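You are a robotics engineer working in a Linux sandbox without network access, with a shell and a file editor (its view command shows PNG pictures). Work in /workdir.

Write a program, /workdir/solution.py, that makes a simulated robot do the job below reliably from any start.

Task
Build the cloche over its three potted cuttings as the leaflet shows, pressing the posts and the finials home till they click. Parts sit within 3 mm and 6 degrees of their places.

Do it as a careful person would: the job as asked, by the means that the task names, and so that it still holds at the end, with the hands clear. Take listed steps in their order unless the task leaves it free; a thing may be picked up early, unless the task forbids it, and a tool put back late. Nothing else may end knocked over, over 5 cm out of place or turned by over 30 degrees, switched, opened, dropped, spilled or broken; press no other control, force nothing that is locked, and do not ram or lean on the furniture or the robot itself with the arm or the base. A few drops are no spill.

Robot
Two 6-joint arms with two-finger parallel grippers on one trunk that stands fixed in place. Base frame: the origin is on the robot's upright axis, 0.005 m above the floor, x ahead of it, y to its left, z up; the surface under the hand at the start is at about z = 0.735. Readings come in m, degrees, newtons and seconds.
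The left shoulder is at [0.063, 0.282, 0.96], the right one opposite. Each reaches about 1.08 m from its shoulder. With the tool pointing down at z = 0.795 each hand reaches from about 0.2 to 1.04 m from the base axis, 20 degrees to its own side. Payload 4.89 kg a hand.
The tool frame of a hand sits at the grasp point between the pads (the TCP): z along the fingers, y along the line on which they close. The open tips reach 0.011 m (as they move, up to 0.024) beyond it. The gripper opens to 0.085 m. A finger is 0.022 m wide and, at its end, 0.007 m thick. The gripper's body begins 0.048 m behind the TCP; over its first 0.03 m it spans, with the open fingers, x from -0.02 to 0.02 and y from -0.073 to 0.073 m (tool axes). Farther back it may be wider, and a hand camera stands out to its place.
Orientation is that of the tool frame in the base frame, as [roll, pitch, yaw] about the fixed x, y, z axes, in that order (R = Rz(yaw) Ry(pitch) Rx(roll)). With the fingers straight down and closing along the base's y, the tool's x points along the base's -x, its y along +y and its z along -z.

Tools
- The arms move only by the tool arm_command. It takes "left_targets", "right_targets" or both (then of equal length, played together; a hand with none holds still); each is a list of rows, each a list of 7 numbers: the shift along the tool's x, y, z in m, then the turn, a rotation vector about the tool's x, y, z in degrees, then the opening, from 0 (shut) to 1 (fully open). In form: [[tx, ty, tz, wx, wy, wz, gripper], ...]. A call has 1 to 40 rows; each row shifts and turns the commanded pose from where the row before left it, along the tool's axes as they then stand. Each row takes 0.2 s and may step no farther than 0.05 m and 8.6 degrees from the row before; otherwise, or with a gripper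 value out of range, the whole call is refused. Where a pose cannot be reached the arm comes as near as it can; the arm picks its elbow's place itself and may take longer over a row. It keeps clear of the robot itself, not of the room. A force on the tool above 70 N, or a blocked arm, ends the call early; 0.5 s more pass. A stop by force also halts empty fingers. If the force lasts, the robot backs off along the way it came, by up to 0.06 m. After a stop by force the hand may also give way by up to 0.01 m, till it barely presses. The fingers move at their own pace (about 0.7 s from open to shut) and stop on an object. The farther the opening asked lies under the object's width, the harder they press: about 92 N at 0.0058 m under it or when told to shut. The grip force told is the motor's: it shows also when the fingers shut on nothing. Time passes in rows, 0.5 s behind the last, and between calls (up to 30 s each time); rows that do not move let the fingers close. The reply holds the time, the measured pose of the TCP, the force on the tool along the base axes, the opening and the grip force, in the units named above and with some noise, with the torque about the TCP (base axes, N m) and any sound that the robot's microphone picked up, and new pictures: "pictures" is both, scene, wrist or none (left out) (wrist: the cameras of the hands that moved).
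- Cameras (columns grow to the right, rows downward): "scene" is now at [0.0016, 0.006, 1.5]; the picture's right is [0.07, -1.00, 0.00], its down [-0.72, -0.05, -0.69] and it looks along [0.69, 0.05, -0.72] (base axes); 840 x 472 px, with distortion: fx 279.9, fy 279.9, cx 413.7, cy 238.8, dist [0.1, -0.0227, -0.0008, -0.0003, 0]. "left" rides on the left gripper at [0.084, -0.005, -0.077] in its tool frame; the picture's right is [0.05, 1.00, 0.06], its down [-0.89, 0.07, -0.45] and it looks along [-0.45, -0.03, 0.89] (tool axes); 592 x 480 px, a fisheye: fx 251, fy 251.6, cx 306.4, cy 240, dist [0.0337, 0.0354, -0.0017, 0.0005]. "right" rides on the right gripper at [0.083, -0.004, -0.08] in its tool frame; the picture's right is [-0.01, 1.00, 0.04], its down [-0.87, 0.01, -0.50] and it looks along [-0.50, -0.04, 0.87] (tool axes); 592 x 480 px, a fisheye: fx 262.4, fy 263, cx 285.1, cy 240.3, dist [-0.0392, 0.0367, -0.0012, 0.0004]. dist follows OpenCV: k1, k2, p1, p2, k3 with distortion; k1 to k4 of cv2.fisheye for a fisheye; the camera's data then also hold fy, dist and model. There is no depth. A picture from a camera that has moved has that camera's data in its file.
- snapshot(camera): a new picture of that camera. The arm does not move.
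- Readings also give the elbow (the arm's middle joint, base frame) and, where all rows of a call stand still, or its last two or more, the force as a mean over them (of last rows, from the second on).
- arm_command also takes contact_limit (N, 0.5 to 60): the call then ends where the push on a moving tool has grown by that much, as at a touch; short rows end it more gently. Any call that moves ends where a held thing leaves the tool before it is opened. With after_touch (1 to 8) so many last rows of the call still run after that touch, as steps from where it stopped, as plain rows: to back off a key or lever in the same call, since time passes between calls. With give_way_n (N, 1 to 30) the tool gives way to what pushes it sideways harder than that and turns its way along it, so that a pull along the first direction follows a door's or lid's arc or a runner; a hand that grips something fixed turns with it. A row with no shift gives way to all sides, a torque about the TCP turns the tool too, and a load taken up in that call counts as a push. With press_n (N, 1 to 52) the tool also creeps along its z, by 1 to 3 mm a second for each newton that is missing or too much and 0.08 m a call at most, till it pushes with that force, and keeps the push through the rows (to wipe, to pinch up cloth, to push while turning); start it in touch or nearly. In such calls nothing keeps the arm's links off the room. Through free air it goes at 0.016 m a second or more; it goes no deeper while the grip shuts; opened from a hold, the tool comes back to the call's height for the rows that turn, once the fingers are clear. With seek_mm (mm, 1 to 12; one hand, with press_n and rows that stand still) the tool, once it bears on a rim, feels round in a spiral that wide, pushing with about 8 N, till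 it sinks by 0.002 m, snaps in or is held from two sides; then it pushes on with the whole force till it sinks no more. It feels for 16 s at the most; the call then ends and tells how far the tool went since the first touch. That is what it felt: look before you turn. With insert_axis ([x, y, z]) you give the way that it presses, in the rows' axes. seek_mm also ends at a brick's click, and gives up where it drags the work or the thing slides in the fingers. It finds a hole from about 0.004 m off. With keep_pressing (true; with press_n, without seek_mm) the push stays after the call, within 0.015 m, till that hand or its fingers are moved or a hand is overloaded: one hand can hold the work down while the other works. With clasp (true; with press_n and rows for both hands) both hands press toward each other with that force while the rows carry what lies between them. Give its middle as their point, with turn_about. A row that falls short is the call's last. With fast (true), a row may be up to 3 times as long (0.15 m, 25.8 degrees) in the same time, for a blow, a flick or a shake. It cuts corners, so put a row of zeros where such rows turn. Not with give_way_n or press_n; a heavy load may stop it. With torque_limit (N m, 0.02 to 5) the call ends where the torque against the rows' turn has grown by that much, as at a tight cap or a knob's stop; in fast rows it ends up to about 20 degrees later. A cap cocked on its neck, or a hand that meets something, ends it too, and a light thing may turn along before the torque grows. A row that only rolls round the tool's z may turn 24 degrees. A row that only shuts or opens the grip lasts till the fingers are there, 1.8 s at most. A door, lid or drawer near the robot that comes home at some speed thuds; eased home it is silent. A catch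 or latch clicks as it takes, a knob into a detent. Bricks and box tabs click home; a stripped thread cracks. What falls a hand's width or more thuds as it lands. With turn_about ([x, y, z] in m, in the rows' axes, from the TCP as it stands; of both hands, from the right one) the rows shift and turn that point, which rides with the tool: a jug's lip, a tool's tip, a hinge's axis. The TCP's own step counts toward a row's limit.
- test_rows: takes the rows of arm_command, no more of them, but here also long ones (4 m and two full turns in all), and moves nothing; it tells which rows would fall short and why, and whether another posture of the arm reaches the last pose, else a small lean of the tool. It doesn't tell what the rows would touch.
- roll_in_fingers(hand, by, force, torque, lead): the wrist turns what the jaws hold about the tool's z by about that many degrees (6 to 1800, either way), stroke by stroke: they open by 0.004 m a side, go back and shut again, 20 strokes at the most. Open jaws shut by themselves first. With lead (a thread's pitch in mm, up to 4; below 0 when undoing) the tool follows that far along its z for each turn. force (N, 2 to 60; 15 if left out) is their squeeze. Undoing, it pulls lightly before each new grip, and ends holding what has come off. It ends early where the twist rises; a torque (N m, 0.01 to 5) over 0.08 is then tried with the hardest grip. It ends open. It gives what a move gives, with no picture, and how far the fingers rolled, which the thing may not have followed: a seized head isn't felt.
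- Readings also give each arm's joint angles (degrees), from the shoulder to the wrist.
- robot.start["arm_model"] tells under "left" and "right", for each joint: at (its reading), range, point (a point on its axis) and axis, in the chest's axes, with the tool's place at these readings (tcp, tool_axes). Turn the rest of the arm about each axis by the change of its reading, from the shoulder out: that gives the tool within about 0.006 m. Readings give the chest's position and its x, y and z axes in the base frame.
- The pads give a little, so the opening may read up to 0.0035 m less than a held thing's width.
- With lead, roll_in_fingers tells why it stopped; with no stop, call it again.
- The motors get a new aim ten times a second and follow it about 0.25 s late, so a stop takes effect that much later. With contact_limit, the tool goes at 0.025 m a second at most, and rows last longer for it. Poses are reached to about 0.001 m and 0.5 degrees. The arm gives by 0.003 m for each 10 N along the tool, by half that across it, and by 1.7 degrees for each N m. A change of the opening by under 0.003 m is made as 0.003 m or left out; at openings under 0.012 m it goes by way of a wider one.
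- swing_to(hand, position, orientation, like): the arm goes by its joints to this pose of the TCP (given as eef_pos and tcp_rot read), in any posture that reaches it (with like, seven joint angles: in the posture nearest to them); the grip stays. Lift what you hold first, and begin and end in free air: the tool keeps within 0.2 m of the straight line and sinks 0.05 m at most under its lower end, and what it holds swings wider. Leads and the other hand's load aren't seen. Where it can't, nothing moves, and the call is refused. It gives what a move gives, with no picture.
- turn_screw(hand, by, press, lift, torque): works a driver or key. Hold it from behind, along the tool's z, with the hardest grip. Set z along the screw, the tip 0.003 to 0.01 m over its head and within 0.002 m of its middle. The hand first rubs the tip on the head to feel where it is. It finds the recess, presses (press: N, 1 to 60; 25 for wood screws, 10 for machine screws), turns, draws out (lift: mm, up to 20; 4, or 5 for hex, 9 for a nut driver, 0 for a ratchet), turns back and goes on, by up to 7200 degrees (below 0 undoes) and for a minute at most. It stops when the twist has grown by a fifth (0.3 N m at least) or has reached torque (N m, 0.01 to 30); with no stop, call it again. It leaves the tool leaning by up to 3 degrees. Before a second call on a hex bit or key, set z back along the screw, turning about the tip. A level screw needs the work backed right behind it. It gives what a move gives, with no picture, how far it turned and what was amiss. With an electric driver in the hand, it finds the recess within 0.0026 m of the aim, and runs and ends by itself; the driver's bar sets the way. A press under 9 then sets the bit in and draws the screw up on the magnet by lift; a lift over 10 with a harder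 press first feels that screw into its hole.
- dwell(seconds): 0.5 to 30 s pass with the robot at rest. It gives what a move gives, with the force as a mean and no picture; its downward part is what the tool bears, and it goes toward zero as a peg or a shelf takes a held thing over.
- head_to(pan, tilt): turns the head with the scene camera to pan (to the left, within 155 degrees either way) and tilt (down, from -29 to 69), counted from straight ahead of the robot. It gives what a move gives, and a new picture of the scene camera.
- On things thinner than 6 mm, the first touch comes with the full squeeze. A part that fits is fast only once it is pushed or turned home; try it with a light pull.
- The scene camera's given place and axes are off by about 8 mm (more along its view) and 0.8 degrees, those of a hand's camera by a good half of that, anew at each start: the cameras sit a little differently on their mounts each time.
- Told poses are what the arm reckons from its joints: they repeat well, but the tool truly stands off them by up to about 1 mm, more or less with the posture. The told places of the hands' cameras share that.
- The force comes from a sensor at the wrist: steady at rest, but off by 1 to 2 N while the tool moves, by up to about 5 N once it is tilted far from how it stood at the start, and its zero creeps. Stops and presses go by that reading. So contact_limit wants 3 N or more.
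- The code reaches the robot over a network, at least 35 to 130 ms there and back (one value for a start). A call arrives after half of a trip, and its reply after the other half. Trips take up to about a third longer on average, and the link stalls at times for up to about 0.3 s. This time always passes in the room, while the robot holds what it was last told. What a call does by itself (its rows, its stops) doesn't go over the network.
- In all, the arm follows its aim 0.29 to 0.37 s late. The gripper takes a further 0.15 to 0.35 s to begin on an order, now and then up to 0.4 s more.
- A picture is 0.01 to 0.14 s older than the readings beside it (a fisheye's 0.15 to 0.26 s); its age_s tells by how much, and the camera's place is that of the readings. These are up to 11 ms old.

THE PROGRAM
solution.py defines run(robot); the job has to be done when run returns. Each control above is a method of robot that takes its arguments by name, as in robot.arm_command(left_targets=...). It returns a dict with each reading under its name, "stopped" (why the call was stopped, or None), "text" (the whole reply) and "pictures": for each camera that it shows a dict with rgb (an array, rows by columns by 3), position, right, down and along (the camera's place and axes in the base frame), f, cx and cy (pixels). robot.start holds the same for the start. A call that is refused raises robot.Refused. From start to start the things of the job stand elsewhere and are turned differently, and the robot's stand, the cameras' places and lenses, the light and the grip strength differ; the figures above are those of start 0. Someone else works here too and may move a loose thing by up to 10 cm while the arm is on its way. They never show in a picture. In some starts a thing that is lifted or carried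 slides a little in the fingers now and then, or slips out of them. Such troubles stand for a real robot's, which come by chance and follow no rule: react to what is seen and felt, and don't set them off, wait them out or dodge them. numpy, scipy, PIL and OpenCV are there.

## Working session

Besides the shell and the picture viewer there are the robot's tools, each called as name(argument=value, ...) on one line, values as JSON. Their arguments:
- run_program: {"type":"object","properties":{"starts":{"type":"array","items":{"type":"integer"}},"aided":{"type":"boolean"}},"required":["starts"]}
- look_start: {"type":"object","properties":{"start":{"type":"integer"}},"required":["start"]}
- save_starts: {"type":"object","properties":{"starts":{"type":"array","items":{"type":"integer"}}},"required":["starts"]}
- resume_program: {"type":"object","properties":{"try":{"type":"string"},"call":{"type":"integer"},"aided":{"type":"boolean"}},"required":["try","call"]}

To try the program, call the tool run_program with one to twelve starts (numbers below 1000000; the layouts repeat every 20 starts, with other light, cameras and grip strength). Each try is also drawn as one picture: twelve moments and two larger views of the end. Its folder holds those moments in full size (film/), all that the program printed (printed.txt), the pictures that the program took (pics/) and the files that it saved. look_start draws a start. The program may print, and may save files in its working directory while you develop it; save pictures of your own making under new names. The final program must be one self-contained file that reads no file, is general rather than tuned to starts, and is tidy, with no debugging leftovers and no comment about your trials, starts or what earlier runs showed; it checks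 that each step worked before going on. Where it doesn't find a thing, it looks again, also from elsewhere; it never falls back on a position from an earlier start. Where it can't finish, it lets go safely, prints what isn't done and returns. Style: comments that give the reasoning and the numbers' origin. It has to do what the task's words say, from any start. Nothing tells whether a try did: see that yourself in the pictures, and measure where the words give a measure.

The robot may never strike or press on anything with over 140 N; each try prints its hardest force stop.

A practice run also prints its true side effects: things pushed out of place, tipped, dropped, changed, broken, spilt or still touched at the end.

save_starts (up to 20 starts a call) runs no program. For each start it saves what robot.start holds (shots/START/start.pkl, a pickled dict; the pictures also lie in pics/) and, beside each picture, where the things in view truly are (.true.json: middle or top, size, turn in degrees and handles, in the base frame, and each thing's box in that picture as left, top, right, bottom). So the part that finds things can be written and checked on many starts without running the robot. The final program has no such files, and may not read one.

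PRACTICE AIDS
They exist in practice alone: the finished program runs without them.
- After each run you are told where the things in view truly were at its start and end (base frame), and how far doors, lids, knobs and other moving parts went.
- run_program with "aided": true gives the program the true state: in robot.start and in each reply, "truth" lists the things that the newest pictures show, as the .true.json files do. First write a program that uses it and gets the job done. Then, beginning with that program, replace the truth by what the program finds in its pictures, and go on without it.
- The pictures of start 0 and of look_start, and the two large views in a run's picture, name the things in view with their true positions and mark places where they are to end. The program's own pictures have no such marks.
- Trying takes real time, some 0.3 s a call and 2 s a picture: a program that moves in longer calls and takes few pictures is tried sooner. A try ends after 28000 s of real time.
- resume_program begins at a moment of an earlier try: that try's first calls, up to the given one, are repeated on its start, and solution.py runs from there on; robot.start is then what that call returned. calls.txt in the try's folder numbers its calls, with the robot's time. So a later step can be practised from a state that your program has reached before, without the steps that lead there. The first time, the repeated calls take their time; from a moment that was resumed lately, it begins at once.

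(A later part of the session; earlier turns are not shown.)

```bash
cd /workdir; cat src/d_job.py | head -620
```

```text
# ---------------------------------------------------------------------------
# The job
# ---------------------------------------------------------------------------

STEPS = ("pot", "post", "short pane", "long pane", "frame", "roof", "finial")   # the leaflet's
HEADROOM = 0.04         # under whatever travels over the table; a load may slide by 20 mm
HOVER = 0.03            # over the mouth of a seat
LOOK_HEIGHT = 0.065     # over a grip: the part is then in full view ahead of the fingertips
SIDE_PUSH = 2.5         # N; more than friction gives under a light touch
MAX_PRESS = 58          # N; a push fit takes up to 49 N, and the arm stops at 70 N
EASY_STRETCH = 0.78     # shoulder to wrist, with some reach to spare
AWKWARD = 13            # cost; standing a finial up comes to 9.5 at its best
PARK_X, PARK_Y = 0.28, 0.55     # where the idle hand waits, on its own side
PATIENCE = 9            # tries for one part; a fallen one may take four where all goes well


def excess(value, allowed):
    return max(0.0, value - allowed)


class Builder:
    def __init__(self, robot):
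        self.hands = [Hand(robot, "left"), Hand(robot, "right")]
        self.world = World(robot, self.hands)
        self.may_slide = True       # the base is moved once at most, and only if need be
        self.failures = []          # (hand, pose) of the grips that did not work

    # Planning ---------------------------------------------------------------

    def cost(self, hand, pose, part, rise, opening=None):
        """How awkward it is to handle a part at this pose and so much above; inf if impossible."""
        stretch, bend, roll = hand.posture(shift(z=rise) @ pose)
        if stretch > MAX_STRETCH or abs(roll) > MAX_ROLL or abs(bend) > 60:
            return np.inf
        centres, radii = hand.spheres(pose, part.kind.opening if opening is None else opening)
        gap = min(0.03, (centres[:, 2] - radii)[radii > 0.009].min() - self.world.table,
                  *(other.clearance(centres, radii) for other in self.world.others(part)
                    if distance(other.pose, pose) < 0.55))
        # The other hand is parked; its open fingers and the room kept round them take 0.12 m.
        if gap < 0 or (radii - hand.sign * centres[:, 1]).max() > PARK_Y - 0.12:
            return np.inf
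        failed = sum(other is hand and distance(tried, pose) < 0.02
                     and turn_between(tried, pose) < 40 for other, tried in self.failures)
        # The leaflet and the plants behind the kit and the fence beside the table are not
        # modelled, so the hand had better stay between the kit and the robot.
        astray = (excess((centres[:, 0] + radii).max(), self.world.far_edge - 0.03)
                  + excess((abs(centres[:, 1]) + radii).max(), 0.7)
                  + excess(-hand.sign * pose[1, 3], 0.2))
        return (0.02 / (gap + 0.002) + (excess(stretch, 0.76) + excess(0.3, stretch)) / 0.02
                + excess(abs(roll), 90) / 100 + abs(bend) / 60 + astray / 0.03
                + angle_between(pose[:3, 2], -UP) / 12 + 2 * failed ** 2)

    def stretch(self, hand, part):
        return min(hand.posture(shift(z=part.kind.lift) @ part.pose @ grip)[0]
                   for grip in part.kind.grips)

    def plan(self, part, goals, grips=None):
        """The best (cost, hand, grip, goal) to take a part to one of these poses."""
        kind = part.kind
        picks = [(self.cost(hand, part.pose @ grip, part, kind.lift), hand, grip)
                 for hand in self.hands for grip in grips or part.grips()]
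        best, known = (np.inf, None, None, None), {}
        for first, hand, grip in sorted(picks, key=lambda pick: pick[0]):
            if first >= best[0]:
                break
            for goal in goals:
                key = hand.side, tuple((goal @ grip).round(4).flat)
                if key not in known:
                    known[key] = self.cost(hand, goal @ grip, part, kind.depth + 0.01)
                if first + known[key] < best[0]:
                    best = first + known[key], hand, grip, goal
        return best

    def free_seats(self, kind):
        """The seats on the base that are still empty, in all their ways round."""
        taken = [part.local for part in self.world.built() if part.kind is kind]
        return [seat @ way for seat in kind.seats for way in kind.turns
                if all(distance(seat, other) > 0.01 for other in taken)]

    def goals(self, part):
        return [self.world.base.pose @ seat for seat in self.free_seats(part.kind)]

    def plan_seat(self, part):
        return self.plan(part, self.goals(part))

    # Moving about -----------------------------------------------------------

    def go(self, hand, *corners, **options):
        """A move through free air."""
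        stopped = hand.move(*corners, rest=1, **options)
        if not hand.is_at(hand.aim):
            hand.aim = hand.pose
        if stopped:
            raise Setback(f"the {hand.side} arm was stopped: {stopped}")

    def fly(self, hand, goal):
        """Goes up, over everything on the way, and down to this pose."""
        load = self.world.load(hand)
        hang, sweep = 0.03, 0.11
        if load is not None:
            corners = apply(load.local, load.kind.corners)
            hang = max(hang, *((-corners @ pose[2, :3]).max() for pose in (hand.aim, goal)))
            sweep = max(sweep, norm(corners, axis=1).max() + 0.02)
        sweep += 0.3 * max(norm(pose[:2, 2]) for pose in (hand.aim, goal))      # a leaning wrist
        way = np.linspace(hand.aim[:2, 3], goal[:2, 3], 20)
        height = self.world.top_near(way, sweep) + hang + HEADROOM
        corners = [shift(z=0.01) @ hand.aim]
        if norm(way[0] - way[-1]) > 0.015 or turn_between(hand.aim, goal) > 10:
            ends = [hand.drawn_in(shift(z=excess(height, pose[2, 3])) @ pose)
                    for pose in (corners[0], goal)]
            corners = ends if norm((ends[0] - corners[0])[:2, 3]) < MM else corners + ends
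        self.go(hand, *[corner for corner in corners if distance(corner, goal) > 3 * MM], goal)

    def park(self, hand):
        """Takes a hand back to its own side, out of the other's way."""
        home = shift(PARK_X, hand.sign * PARK_Y, self.world.table + 0.34) @ tool_axes()
        if distance(hand.aim, home) > 0.02:
            self.fly(hand, home)

    def travel(self, hand, goal):
        for other in self.hands:
            if other is not hand:
                self.park(other)
        self.fly(hand, goal)

    # Looking ----------------------------------------------------------------

    def view_from(self, hand, pose):
        hand.opening = FULL_OPENING
        self.travel(hand, hand.drawn_in(pose, EASY_STRETCH))
        return self.world.look(hand)

    def overview(self, attempt):
        """Pictures of the whole table from above; each attempt looks from other places."""
        ahead, out, yaw = [(0, 0, 0), (0.1, 0.13, 25), (-0.1, 0.07, -25)][attempt % 3]
        return [self.view_from(hand, shift(x + ahead, (y + out) * hand.sign, self.world.table + 0.3)
                               @ tool_axes(yaw * hand.sign))
                for hand in self.hands
                for x, y in ((0.58, 0.36), (0.84, 0.34), (0.8, 0.06), (0.58, 0.06))]

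    def views_over(self, hand, place):
        """Two close pictures of a place, with the camera on either side of it."""
        above = shift(*place + 0.11 * UP) @ tool_axes(bearing(place - hand.shoulder))
        return [self.view_from(hand, above @ turn(z=yaw)) for yaw in (-80, 80)]

    def views_of_base(self):
        """Pictures of the base from all round, with the camera a quarter of a metre off."""
        middle, views = self.world.base.middle(), []
        for hand in self.hands[::-1]:
            for yaw, lean, tilt in ((0, 25, 0), (-100, 0, 0), (-50, 10, 20), (50, 10, -20),
                                    (100, 0, 0), (155, 0, 0)):
                axes = (tool_axes(bearing(middle - hand.shoulder) + yaw * hand.sign, lean)
                        @ turn(x=tilt * hand.sign))
                views.append(self.view_from(hand, shift(*middle) @ axes
                                            @ shift(-0.01 if lean else -0.07, 0, -0.195)))
        return views

    def check(self, part, views):
        if not self.world.locate(part, views):
            raise Setback(f"the {part.name} is not where it was")

    def survey(self):
        """Measures the base, and by it the cameras; then finds the rest of the kit."""
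        world = self.world
        for attempt in range(3):
            views = self.overview(attempt)
            poses = Plan(views, world.table, 1.0).candidates(world.base, [world.base])
            for pose in poses[:1 + attempt]:
                world.base.put(pose)
                if world.measure(self.views_of_base(), views):
                    world.take_stock(views)
                    for again in (1, 2):
                        if world.missing():
                            world.take_stock(self.overview(attempt + again))
                    return world.mark_out()
        raise GiveUp("the base is not to be found")

    # Taking and setting parts -----------------------------------------------

    def pick(self, part, planner):
        """Takes a part as planner(part) says; returns the hand and the part's goal."""
        kind, world = part.kind, self.world
        for _ in range(3):
            _, hand, grip, goal = planner(part)
            if hand is None:
                raise Setback(f"no hand can take the {part.name} to its place")
            above = part.middle() + 0.06 * UP
            views = self.views_over(hand, above) if part.is_fallen_post() else []
            hand.opening, planned = max(kind.opening, 0.06), part.pose
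            self.travel(hand, hand.drawn_in(shift(z=LOOK_HEIGHT) @ planned @ grip))
            self.check(part, views + [world.look(hand)])
            # The plan holds if, in one of its ways round, the part is turned much as expected.
            changes = [turn_between(planned, part.pose @ way) for way in kind.turns]
            if min(changes) < 15:
                part.local = part.local @ kind.turns[np.argmin(changes)]
                break
        else:
            raise Setback(f"it is unclear how the {part.name} lies")
        target, way_out = part.pose @ grip, part.pose[:3, 2] if part.is_upright() else UP
        self.failures.append((hand, target))    # until it has worked
        hand.opening = kind.opening
        self.go(hand, hand.drawn_in(shift(*0.05 * way_out) @ target), step=5 * MM)
        hand.move(target, step=4 * MM, contact_limit=5)
        if distance(hand.pose, target) > 3 * MM:
            raise Setback(f"the fingers met something on their way to the {part.name}")
        hand.set_opening(kind.shut)
        if not hand.grips(kind.width):
            width = hand.width
            hand.set_opening(max(kind.opening, width + 0.01))
            raise Setback(f"the fingers shut to {width / MM:.1f} mm on the {part.name}")
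        self.failures.pop()
        # The pads centre the part and square it to themselves; the rest stays as it was.
        miss = inv(hand.pose) @ target
        miss = shift(miss[0, 3], 0, miss[2, 3]) @ turn(y=turn_vector(miss)[1])
        stand, part.haunts, part.is_laid_handy = part.carrier, [(part.pose, part.carrier)], False
        part.put(hand.pose @ miss @ inv(grip), hand)
        world.note_grip(part, hand)
        if stand is not None and stand.name == "pane stand":
            self.slide_stand(hand, stand)
        self.go(hand, shift(*kind.lift * way_out) @ hand.aim, step=10 * MM)
        return hand, goal

    def lower(self, hand, part, goal, depth):
        """Lowers the held part by feel into a seat of this depth; tells whether it got there.

        A push from the side means that it has found the opening, and the tool yields.
        Without one it stands on a rim, and the tool circles, wider each time.
        """
        def height():
            return part.pose[2, 3] - goal[2, 3]

        hand.tare()
        radii = [3.0 * MM, 2.4 * MM, 1.8 * MM, 1.3 * MM, 0.8 * MM]
        for attempt in range(12):
            before = height()
            # Slowly at the seat's mouth and near its bottom, faster in between.
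            if not (hand.sink(8 * MM, 1.5 * MM) or hand.sink(excess(height(), 4 * MM), 5 * MM, 6)):
                hand.sink(15 * MM, 1.5 * MM)
            dbg('touch', part.name, height() / MM)
            if not hand.grips(part.kind.width):
                raise Setback(f"the {part.name} has slipped out of the fingers")
            if height() > 3 * MM and attempt % 4 == 0:
                self.world.note_slide(part, self.world.look(hand))
            # A slide in the fingers that is too small to see makes a part seem to stop short.
            is_in = height() < min(0.6 * depth, 0.025) and before - height() < 3 * MM
            if height() < 3 * MM or is_in and attempt >= 2:
                return True
            level, middle, touched = hand.aim, part.pose[:3, 3], height()
            bearing_down = shift(z=-2 * MM) @ level
            hand.move(bearing_down, rest=2)
            before = height()
            dbg('  bear', before / MM, hand.push(), hand.twist(middle))
            if touched - before < 1.3 * MM and norm(hand.push()[:2]) < SIDE_PUSH:
                if not radii:
                    break
                radius = radii.pop()
                circles = [shift(radius * np.cos(a), radius * np.sin(a))
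                           @ swivel(middle, 0.4 * radius / MM * np.sin(1.5 * a)) @ bearing_down
                           for a in np.arange(1, 17) * np.pi / 4]
                hand.play(circles + circles[-1:] * 2)
                dbg('  wiggle', radius / MM, height() / MM, hand.push(), hand.twist(middle))
                if before - height() < 0.8 * MM and norm(hand.push()[:2]) < 2 * SIDE_PUSH:
                    hand.move(shift(z=MM) @ level)
                    continue
            push, twist = hand.push()[:2], hand.twist(middle)
            aside = push * GIVE_ACROSS + unit(push) * 0.5 * MM * (norm(push) > 1.5)
            yaw = np.clip(3 * twist, -0.5, 0.5) * (abs(twist) > 0.12)
            hand.move(shift(*aside, 2 * MM) @ swivel(middle, yaw) @ hand.aim)
        hand.relax()
        return False

    def press(self, hand):
        """Pushes down harder and harder till the part clicks; tells whether it did."""
        def clicked():
            return any(word in sound for sound in hand.sounds for word in ("snap", "click"))

        start = hand.pose
        for _ in range(14):
            push = hand.push()
            dbg('  push', push, (hand.pose - start)[:3, 3] / MM, hand.sounds)
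            # A click is 1.3 mm deep; a tool that sinks twice as far is sliding along the part.
            if clicked() or push[2] > MAX_PRESS - 2 or (start - hand.pose)[2, 3] > 2.5 * MM:
                break
            # The arm does not give evenly; that shows as a push or a drift to the side.
< truncated lines 287-317 >
...   def set_in(self, hand, part, seat):
        """Takes the held part to its seat and puts it home; tells whether that worked."""
        kind, world = part.kind, self.world

        def tool_at(height):
            return hand.drawn_in(shift(z=kind.depth + height) @ world.base.pose @ seat
                                 @ inv(part.local), MAX_STRETCH + 3 * MM)

        self.travel(hand, tool_at(HOVER))
        view = world.look(hand)
        world.note_slide(part, view)
        if part.name not in COVERS:
            self.check(world.base, [view])
        self.go(hand, shift(z=excess(hand.aim[2, 3], tool_at(HOVER)[2, 3])) @ tool_at(HOVER))
        if hand.move(tool_at(3 * MM), step=4 * MM, contact_limit=TOUCH):
            self.go(hand, shift(z=4 * MM) @ hand.aim)
        else:
            hand.settle(tool_at(3 * MM), apply(part.local, kind.feet), kind.play)
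        hand.sounds.clear()
        goal = world.base.pose @ seat
        part.haunts[1:] = [(goal, None if kind.clicks else world.base)]
        return (self.lower(hand, part, goal, kind.depth)
                and (not kind.clicks or self.press(hand) or self.press_on_top(hand, part, goal)))

    def let_go(self, hand, part, pose, carrier=None):
        hand.set_opening(part.kind.opening)
        part.put(pose, carrier)
        self.go(hand, hand.drawn_in(shift(z=LOOK_HEIGHT) @ hand.aim), step=20 * MM)

    def bring_down(self, hand, part, pose):
        """Takes the held part down to the table or into its stand; tells whether it got there."""
        above = shift(z=part.kind.lift) @ pose @ inv(part.local)
        self.travel(hand, hand.drawn_in(shift(z=HOVER) @ above))
        hand.move(above, step=4 * MM, contact_limit=TOUCH)
        is_down = self.lower(hand, part, pose, part.kind.lift)
        hand.relax()
        return is_down

    # Bringing things within reach -------------------------------------------

    def base_way(self):
        """The poses of the shortest clear slide that brings the base's seats within easy reach."""
        world, base = self.world, self.world.base
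        if not self.may_slide:
            return [base.pose]
        needs = {(part.kind, tuple(hand for hand in self.hands if self.stretch(hand, part) < 0.79)
                  if part.name != "finial" else ()) for part in world.loose()}

        def strain(pose):
            return max((min(hand.posture(shift(z=kind.depth) @ pose @ seat @ kind.grips[0])[0]
                            for hand in able or self.hands)
                        for kind, able in needs for seat in kind.seats), default=0)

        def way(x, y, yaw):
            return [shift(t * x, t * y) @ base.pose @ turn(z=t * yaw) for t in np.linspace(0, 1, 6)]

        def gaps(poses):
            """To each other thing, and to where the table may end. Finials can be moved aside."""
            rim = np.vstack([apply(pose, base.kind.edges[:, 0] * [1, 1, 0.4]) for pose in poses])
            return np.array([part.clearance(rim, 0) for part in world.others(base)
                             if part.carrier is None and part.name != "finial"]
                            + [0.035 - world.beyond_ground(rim)])

        best, allowed = [base.pose], np.minimum(gaps([base.pose]), 0.025) - 3 * MM
        least = 10 * excess(strain(base.pose), EASY_STRETCH) - 0.05
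        slides = np.mgrid[-0.2:0.001:0.01, -0.14:0.141:0.02, -24:25:12].reshape(3, -1).T
        for length, slide in sorted(zip(norm(slides * [1, 1, 0.003], axis=1), slides.tolist())):
            if length < least:
                poses = way(*slide)
                price = length + 10 * excess(strain(poses[-1]), EASY_STRETCH)
                if price < least and np.all(gaps(poses) >= allowed):
                    best, least = poses, price
        return best

    def slide_base(self, hand):
        """Draws the base nearer by the post that the hand has just clicked into it."""
        base, way = self.world.base, self.base_way()
        if len(way) > 1 and not self.crowding(way, 0.04):
            goal = way[-1] @ inv(base.pose) @ hand.aim
            dbg('OFFSET', (way[-1] - base.pose)[:2, 3] * 1e3, turn_vector(way[-1] @ inv(base.pose)))
            if abs(hand.posture(goal)[2]) < MAX_ROLL and hand.posture(goal)[0] < MAX_STRETCH:
                self.go(hand, *[pose @ inv(base.pose) @ hand.aim for pose in way[1:]], step=6 * MM)
                hand.relax()
                base.put(way[-1])
                self.may_slide = False

    def slide_stand(self, hand, stand):
        """Draws a stand nearer by the part just gripped, if another in it is out of reach."""
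        worst = max((self.stretch(hand, part) for part in self.world.loose()
                     if part.carrier is stand), default=0)
        if worst > MAX_STRETCH - 3 * MM:
            # Less than the 5 cm by which a thing counts as out of its place.
            start, way = hand.aim, min(worst - 0.792, 0.04)
            hand.move(shift(*(way * unit(hand.shoulder[:2] - start[:2, 3]))) @ start, step=3 * MM,
                      contact_limit=12)
            hand.relax()
            dbg('STAND', way / MM, (hand.pose - start)[:2, 3] / MM, hand.force)
            stand.put(shift(*(hand.pose - start)[:2, 3]) @ stand.pose)

    def crowding(self, poses, room):
        """The finials that would have less room than this beside the base at any of these poses."""
        bases = [Part(self.world.base.kind, pose) for pose in poses]
        return [part for part in self.world.loose() if part.name == "finial"
                and any(base.clearance(part.middle()[None], room) < 0 for base in bases)]

    def handy_places(self, part, way):
        """The free places from which a part gets to its seat best.

        They lie well off the base's way, and well inside the table's edges in case it falls.
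        """
        grip = part.kind.grips[0]
        onward = [min(50, *(self.cost(hand, way[-1] @ seat @ grip, part, HOVER)
                            for seat in self.free_seats(part.kind))) for hand in self.hands]

        def price(place):
            return (min(self.cost(hand, place @ grip, part, HOVER) + more
                        for hand, more in zip(self.hands, onward))
                    + excess(0.26, min(distance(place, pose) for pose in way)) / 0.01
                    + excess(part.kind.height / 2, self.world.room(part, place)) / 0.002
                    + excess(self.world.beyond_ground(place[:3, 3]), -0.1) / 0.02)

        places = sorted(self.world.free_places(part), key=price)[:6]
        return [place @ turn(z=yaw) for place in places for yaw in range(0, 360, 30)
                if price(place) < price(places[0]) + 3]

    def move_over(self, part, places, grips=None):
        hand, goal = self.pick(part, lambda _: self.plan(part, places, grips))
        if not self.bring_down(hand, part, goal):
            raise Setback(f"the {part.name} does not come down on the table")
        self.let_go(hand, part, goal)

    def lay_handy(self, part, way):
        """Lays a part where a hand has room to lean over it; tells whether that could be done."""
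        def price(pose):
            return min(self.cost(hand, pose @ grip, part, LOOK_HEIGHT)
                       for hand in self.hands for grip in part.kind.lying_grips([45])[1:])

        places, grips = self.handy_places(part, way), None
        if not part.is_upright():
            places = sorted((place @ part.kind.lying for place in places), key=price)
            places = [place for place in places if self.world.room(part, place) > 0.015][:8]
            grips = part.kind.shifting_grips()
        is_possible = self.plan(part, places, grips)[0] < np.inf
        if is_possible:
            self.move_over(part, places, grips)
        part.is_laid_handy = True
        return is_possible

    def draw_out(self, part):
        """Draws a lying part out of a tight spot, with the shut fingertips bearing on it."""
        def gain(way):
            gaps = [self.world.room(part, shift(*t * way) @ part.pose) for t in np.arange(5) / 4]
            return gaps[-1] - gaps[0] if min(gaps) > gaps[0] - 3 * MM else -np.inf

        way = max((length * turn(z=yaw)[:3, 0] for length in (0.01, 0.02, 0.04, 0.06)
                   for yaw in range(0, 360, 15)), key=gain)
        top = shift(*part.middle() + part.kind.width / 2 * UP)
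        touches = [(hand, top @ tool_axes(yaw, lean) @ shift(z=-tip_reach(0)))
                   for hand in self.hands for yaw in range(0, 360, 15) for lean in (0, 20, 40)]
        costs = [max(self.cost(hand, end, part, HOVER, 0) for end in (pose, shift(*way) @ pose))
                 for hand, pose in touches]
        if min(costs) == np.inf or gain(way) <= 0:
            raise Setback(f"no hand can get at the {part.name}")
        hand, pose = touches[np.argmin(costs)]
        hand.opening = 0
        self.travel(hand, shift(z=HOVER) @ pose)
        if hand.sink(HOVER + 3 * MM, 2 * MM):
            hand.move(shift(z=-8 * GIVE_ALONG) @ hand.aim)      # 8 N, ten times a post's weight
            dbg('DRAW', way / MM, hand.force, (hand.pose - pose)[:3, 3] / MM, angle_between(pose[:3, 2], -UP))
            hand.move(shift(*way) @ hand.aim, step=4 * MM, contact_limit=15)
            dbg('DRAWN', hand.force, (hand.pose - pose)[:3, 3] / MM)
            part.put(shift(*(hand.pose - pose)[:2, 3]) @ part.pose)
        self.go(hand, hand.drawn_in(shift(z=LOOK_HEIGHT) @ hand.aim))
        self.check(part, [self.world.look(hand)])

    def stand_up(self, part):
        """Sets a lying part upright, or first brings it to where that is easier.

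        A post goes straight into its socket. A finial is stood on the table, since only
        a grip from above can press it home.
        """
        way, is_finial = [self.world.base.pose], part.name == "finial"
        goals = self.handy_places(part, way) if is_finial else self.goals(part)
        cost = self.plan(part, goals)[0]
        dbg('stand cost', part.name, cost)
        if cost > AWKWARD and not part.is_laid_handy and self.lay_handy(part, way):
            return
        if cost == np.inf:
            part.is_laid_handy = False
            self.draw_out(part)
        elif is_finial:
            self.move_over(part, goals)
        else:
            self.install(part)

    # The steps --------------------------------------------------------------

    def install(self, part):
        world, base = self.world, self.world.base
        _, hand, _, goal = self.plan_seat(part)
        if part.name in COVERS and hand is not None:
            # It will hide its seat from the camera, so the hand looks at that first.
            self.check(base, self.views_over(hand, goal[:3, 3]))
        hand, goal = self.pick(part, self.plan_seat)
        seat = inv(base.pose) @ goal
        if not any(self.set_in(hand, part, seat) for _ in range(1 if part.name in COVERS else 2)):
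            raise Setback(f"the {part.name} does not go home")
        if part.name == "post":
            self.slide_base(hand)
        self.let_go(hand, part, base.pose @ seat, base)
        top = np.r_[part.pose[:2, 3], max(other.corners()[:, 2].max() for other in world.built())]
        if not (world.shows_seated(part, [world.look(hand)])
                or world.shows_seated(part, self.views_over(hand, top))):
            part.haunts = [(part.pose, base)]
            part.put(NOWHERE)
            raise Setback(f"the {part.name} does not show in its seat")

    def put_back(self):
        """Frees the hands after a setback: what they still hold goes back where it came from."""
        for hand in self.hands:
            part = self.world.load(hand)
            hand.aim = hand.pose
            hand.play([hand.aim] * 3)
            if part is not None and hand.grips(part.kind.width):
                self.bring_down(hand, part, part.haunts[0][0])
                self.let_go(hand, part, *part.haunts[0])
            elif part is not None:
                self.let_go(hand, part, NOWHERE)

    def advance(self, name):
        """Does the next thing that this step of the leaflet needs."""
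        parts = [part for part in self.world.loose() if part.name == name]
        if not parts or not self.world.base.is_found():
            raise Setback(f"the {'base' if parts else name} is not to be seen")
        ready = [part for part in parts if part.is_upright()]
        # A fallen post goes first if it can be taken, since the next may come to stand in the way.
        fallen = [part for part in parts if part.is_fallen_post() and part not in ready
                  and self.plan(part, [part.pose], part.kind.shifting_grips())[0] < np.inf]
        way = self.base_way() if name == "post" else []
        # Once the posts stand, the open gripper needs 75 mm beside them.
        crowded = [finial for finial in self.crowding(way, 0.075) if not finial.is_laid_handy]
        if crowded:
            self.lay_handy(crowded[0], way)
        elif ready and not fallen:
            self.install(min(ready, key=lambda part: self.plan_seat(part)[0]))
        else:
            self.stand_up((fallen or parts)[0])

    def add(self, name):
        """Builds one more part in, and maps the table anew after each setback."""
        done, setbacks, trouble = len(self.world.built()), 0, None
        for _ in range(PATIENCE):
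            try:
                if trouble is not None:
                    self.put_back()
                    self.world.take_stock(self.overview(setbacks - 1))
                    trouble = None
                if len(self.world.built()) == done:     # else it has slipped into its seat
                    self.advance(name)
            except Setback as setback:
                print(f"Setback: {setback}.")
                setbacks, trouble = setbacks + 1, setback
            if trouble is None and len(self.world.built()) > done:
                return
        raise GiveUp(trouble or f"the {name} does not get to its seat")

    def build(self):
        self.survey()
        for name in STEPS:
            while self.free_seats(self.world.kit[name]):
                self.add(name)

    def finish(self):
        """Leaves the hands empty and clear of the work, and tells what is not done."""
        try:
            self.put_back()
            for hand in self.hands:
                self.park(hand)
        except (Setback, self.world.robot.Refused) as reason:
            print(f"The hands could not be cleared: {reason}.")
        left = [part.name for part in self.world.parts
                if part.kind.seats and part.carrier is not self.world.base]
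        print("Not built in: " + ", ".join(sorted(left, key=STEPS.index)) + "." if left
              else "The cloche is built.")


def run(robot):
    builder = Builder(robot)
    try:
        builder.build()
    except (GiveUp, Setback, robot.Refused) as reason:
        print(f"Giving up: {reason}.")
    builder.finish()
```

```bash
cd /workdir; sed -n 280,320p src/d_job.py; cat src/c_world.py
```

```text
        for _ in range(14):
            push = hand.push()
            dbg('  push', push, (hand.pose - start)[:3, 3] / MM, hand.sounds)
            # A click is 1.3 mm deep; a tool that sinks twice as far is sliding along the part.
            if clicked() or push[2] > MAX_PRESS - 2 or (start - hand.pose)[2, 3] > 2.5 * MM:
                break
            # The arm does not give evenly; that shows as a push or a drift to the side.
            aside = push[:2] * GIVE_ACROSS + (start - hand.pose)[:2, 3]
            more = min(12, MAX_PRESS - push[2]) * GIVE_ALONG
            if hand.move(shift(*aside, -more) @ hand.aim, rest=2):
                break
        hand.relax()
        return clicked()

    def press_on_top(self, hand, part, goal):
        """Where the grip is too weak to press by, the shut fingers' ends press on the part's top.

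        Tells whether it clicked. The hand ends up holding the part as before.
        """
        kind, held = part.kind, shift(z=(goal - part.pose)[2, 3]) @ hand.aim
        top = apply(held @ part.local, UP * (kind.height + 8 * MM))
        # Leaning by over 20 degrees, the fingers' ends would slide off.
        lean, axis = angle_between(held[:3, 2], -UP), unit(np.cross(UP, held[:3, 2]))
        steeper = turn(*excess(lean, 20) * axis) @ held
        above = make_pose(top, steeper[:3, :3]) @ shift(z=-tip_reach(0))
        hand.set_opening(kind.opening)
        self.go(hand, above, step=10 * MM)
        hand.set_opening(0)
        hand.tare()
        has_clicked = hand.sink(11 * MM, 1.5 * MM) and self.press(hand)
        self.go(hand, above)
        hand.set_opening(kind.opening)
        hand.move(held, step=4 * MM, contact_limit=TOUCH)
        hand.set_opening(kind.shut)
        dbg('TOP', has_clicked, hand.width / MM)
        return has_clicked

    def set_in(self, hand, part, seat):
        """Takes the held part to its seat and puts it home; tells whether that worked."""
        kind, world = part.kind, self.world



# ---------------------------------------------------------------------------
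# Keeping track of the parts
# ---------------------------------------------------------------------------

SEEN = 0.42     # agreement: a part in its place gives 0.45 to 0.85, the bare table 0.15 to 0.35


class World:
    """Where the parts are, as far as the cameras and the hands have told."""

    def __init__(self, robot, hands):
        self.robot, self.hands = robot, hands
        self.table = 0.74       # to within 15 mm, till the base has been measured
        self.unpack(1.0)

    def unpack(self, scale):
        """Lists the kit at this scale, with nothing found yet."""
        self.scale, self.kit = scale, make_kit(scale)
        names = ["base", "post stand", "pane stand", "frame", "roof"] + 3 * ["pot"] + 2 * ["finial"]
        self.parts = [Part(self.kit[name], NOWHERE) for name in names]
        self.base, posts, panes = self.parts[:3]
        for slot, pane in zip(np.arange(4) - 1.5, np.repeat(list(PANE_LENGTHS), 2)):
            for name, place, stand in (("post", (slot * POST_PITCH, 0, POST_FLOOR), posts),
                                       (pane, (0, slot * PANE_PITCH, PANE_FLOOR), panes)):
                local = shift(*np.multiply(place, scale * MM))
                self.parts.append(Part(self.kit[name], local, stand))

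    def others(self, part=None):
        return [other for other in self.parts if other is not part and other.is_found()]

    def built(self):
        return [part for part in self.parts if part.carrier is self.base]

    def loose(self):
        return [part for part in self.others()
                if part.kind.seats and part.carrier not in (self.base, *self.hands)]

    def missing(self):
        return [part for part in self.parts if part.carrier is None and not part.is_found()]

    def load(self, hand):
        return next((part for part in self.parts if part.carrier is hand), None)

    def top_near(self, way, sweep):
        """The height of what stands near a way; at least a post's, as things may be moved."""
        corners = np.vstack([part.corners() for part in self.parts
                             if part.carrier not in self.hands])
        near = norm(corners[:, None, :2] - way, axis=2).min(1) < sweep + 0.1
        return corners[near, 2].max(initial=self.table + 0.14)

    def mark_out(self):
        """Notes the ground that the kit takes up: that much is surely table."""
        corners = np.vstack([part.corners() for part in self.others()])[:, :2]
        self.borders, self.far_edge = ConvexHull(corners).equations, corners[:, 0].max()

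    def beyond_ground(self, points):
        return (points[..., :2] @ self.borders[:, :2].T + self.borders[:, 2]).max()

    def free_places(self, part):
        """Places on the table with room all round."""
        places = plan_points(self.table + 0.01, 16).reshape(-1, 1, 3)
        return [shift(*place[0, :2], self.table) for place in places
                if self.beyond_ground(place) < -0.015 and self.is_vacant(place, part, 0.04)]

    def room(self, part, pose):
        """The gap round a part at this pose, to other things and to where the table may end."""
        points = apply(pose, part.kind.edges[:, 0])
        return min(0.035 - self.beyond_ground(points),
                   *(other.clearance(points, 0) for other in self.others(part)))

    # Looking ----------------------------------------------------------------

    def look(self, hand):
        return View(self.robot.snapshot(camera=hand.side)["pictures"][hand.side], hand)

    def is_vacant(self, points, part, margin):
        return all(other.clearance(points, margin) > 0 for other in self.others(part))

    def variants(self, part, pose):
        """The ways in which a part may stand or lie at about this pose."""
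        kind = part.kind
        if part.name == "post" and pose[2, 2] > 0.7:    # the stand's holes are round
            return [pose @ turn(z=yaw) for yaw in (0, -30, 30)]
        if part.name == "post":
            return [pose, pose @ shift(z=kind.height) @ turn(x=180)]
        if part.name == "finial" and pose[2, 3] < self.table + 0.02:
            place = shift(*Part(kind, pose).middle()[:2], self.table)
            return ([place, place @ shift(z=kind.height) @ turn(x=180)]
                    + [place @ turn(z=yaw) @ kind.lying for yaw in range(0, 360, 30)])
        return [pose]

    def askew(self, post, places):
        """A fallen post may also rest on something, wholly or with one end, or lean in a hole."""
        middle = shift(z=post.kind.height / 2)
        return ([shift(z=0.023) @ place for place in places]
                + [shift(z=0.013) @ place @ middle @ turn(y=slope) @ inv(middle)
                   for place in places if place[2, 2] < 0.7 for slope in (-12, 12)]
                + [shift(z=0.007) @ place @ turn(z=way) @ turn(x=16)
                   for place, _ in post.haunts if place[2, 2] > 0.7 for way in range(0, 360, 45)])

    def best_fit(self, part, places, views, span):
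        """Fits a part near each (pose, carrier) and leaves it at the best; tells if it was seen."""
        contents = [other for other in self.parts if other.carrier is part is not self.base]

        def state():
            return [(piece, piece.local, piece.carrier) for piece in [part] + contents]

        def restore(saved):
            for piece, local, carrier in saved:
                piece.local, piece.carrier = local, carrier

        best, start = SEEN, state()
        winner = start
        for place, carrier in places:
            near = sorted(views, key=lambda view: distance(view.tool, place))[:4]
            for pose in self.variants(part, place):
                restore(start)
                part.put(pose, carrier)
                is_round = len(part.kind.turns) > 4 and abs(pose[2, 2]) > 0.7
                # A fallen post may rest at any height and tilt; it takes several views to tell.
                askew = 8 * (part.is_fallen_post() and len(near) > 1)
                fit(part, near, self.others(), (span, span, *[askew] * 3, 0 if is_round else 16))
                for piece in contents:
                    self.locate(piece, near)
                found = agreement(part, near, self.others())
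                if found > best and (part.name != "finial"
                                     or self.is_vacant(part.corners(), part, -3 * MM)):
                    best, winner = found, state()
        restore(winner)
        return best > SEEN

    def locate(self, part, views):
        """Corrects a part's pose by these views; tells whether it is still there."""
        span = 7 if part.is_upright() else 14       # mm; what lies may have rolled
        return self.best_fit(part, [(part.pose, part.carrier)], views, span)

    def seek(self, part, plan):
        """Looks for a missing part where it was lost, and wherever the plan shows signs of it."""
        places = [place for place in plan.candidates(part, landmarks(part, self.parts))
                  if self.is_vacant([Part(part.kind, place).middle()], part, 5 * MM)]
        if part is self.base:
            places += [place @ turn(z=180) for place in places]
        if part.name == "post":
            places += self.askew(part, places)
        # A small outline fits any clutter, so for small parts the clearest colour goes first.
        rounds = [[place] for place in places] if part.name in ("pot", "finial") else []
        for chosen in rounds or [places]:
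            on_table = [(place, None) for place in chosen]
            if self.best_fit(part, part.haunts + on_table, plan.views, 9):
                self.locate(part, plan.views)
                break

    def take_stock(self, views):
        """Checks all that stands on the table, and seeks what is not surely where it was."""
        for part in self.others():
            if part.carrier is None and (part.name == "finial" or not self.locate(part, views)):
                part.put(NOWHERE)
        plan = Plan(views, self.table, self.scale)
        for part in self.missing():
            self.seek(part, plan)
        for part in self.loose():       # a falling post may have knocked another in the stand
            if part.name == "post" and not self.locate(part, views):
                part.haunts = [(part.pose, part.carrier)]
                self.seek(part, plan)

    def measure(self, views, overview):
        """Takes the cameras' mounts, the table's height and the kit's scale from the base.

        Tells whether that worked, which it does only if this is the base and it lay still.
        """
        scale, pose = calibrate(self.base, views, overview, self.hands), self.base.pose
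        self.unpack(scale)
        self.base.put(pose)
        if np.percentile([agreement(self.base, [view], [self.base]) for view in views], 20) > SEEN:
            self.table = pose[2, 3]
            return True
        for hand in self.hands:
            hand.mount = np.zeros(6)
        self.unpack(1.0)
        return False

    def note_grip(self, part, hand):
        """Corrects a part's pose in the hand, so that the camera's errors cancel at its seat."""
        is_wide = len(part.kind.feet) > 1
        fit(part, [self.look(hand)], self.others(),
            (2 * is_wide, 1.5, 0, 0.7, 0, 1.5 * is_wide), hand.pose)

    def note_slide(self, part, view):
        """Sees whether the held part has slid down; one view tells that only where it is plain."""
        pose = part.pose
        level = shift(*view.tool[:3, 3]) @ turn(z=bearing(view.tool[:3, 1]) - 90)
        as_taken = fit(part, [view], self.others(), (1, 1, 1.5, 0, 1, 0), level)
        part.put(shift(z=-13 * MM) @ pose, part.carrier)
        as_slid = fit(part, [view], self.others(), (1, 1, 11, 0, 1, 0), level)
        if as_slid > max(SEEN, as_taken + 0.09):
            pose = shift(z=(part.pose - pose)[2, 3]) @ pose
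        part.put(pose, part.carrier)

    def shows_seated(self, part, views):
        """Whether these views show a part on the base within the 3 mm that the job allows."""
        self.locate(self.base, views)
        seat = part.local
        found = fit(part, views, self.others(), (2.5, 2.5, 2.5, 0, 0, 0))
        part.local = seat
        return found > SEEN
```

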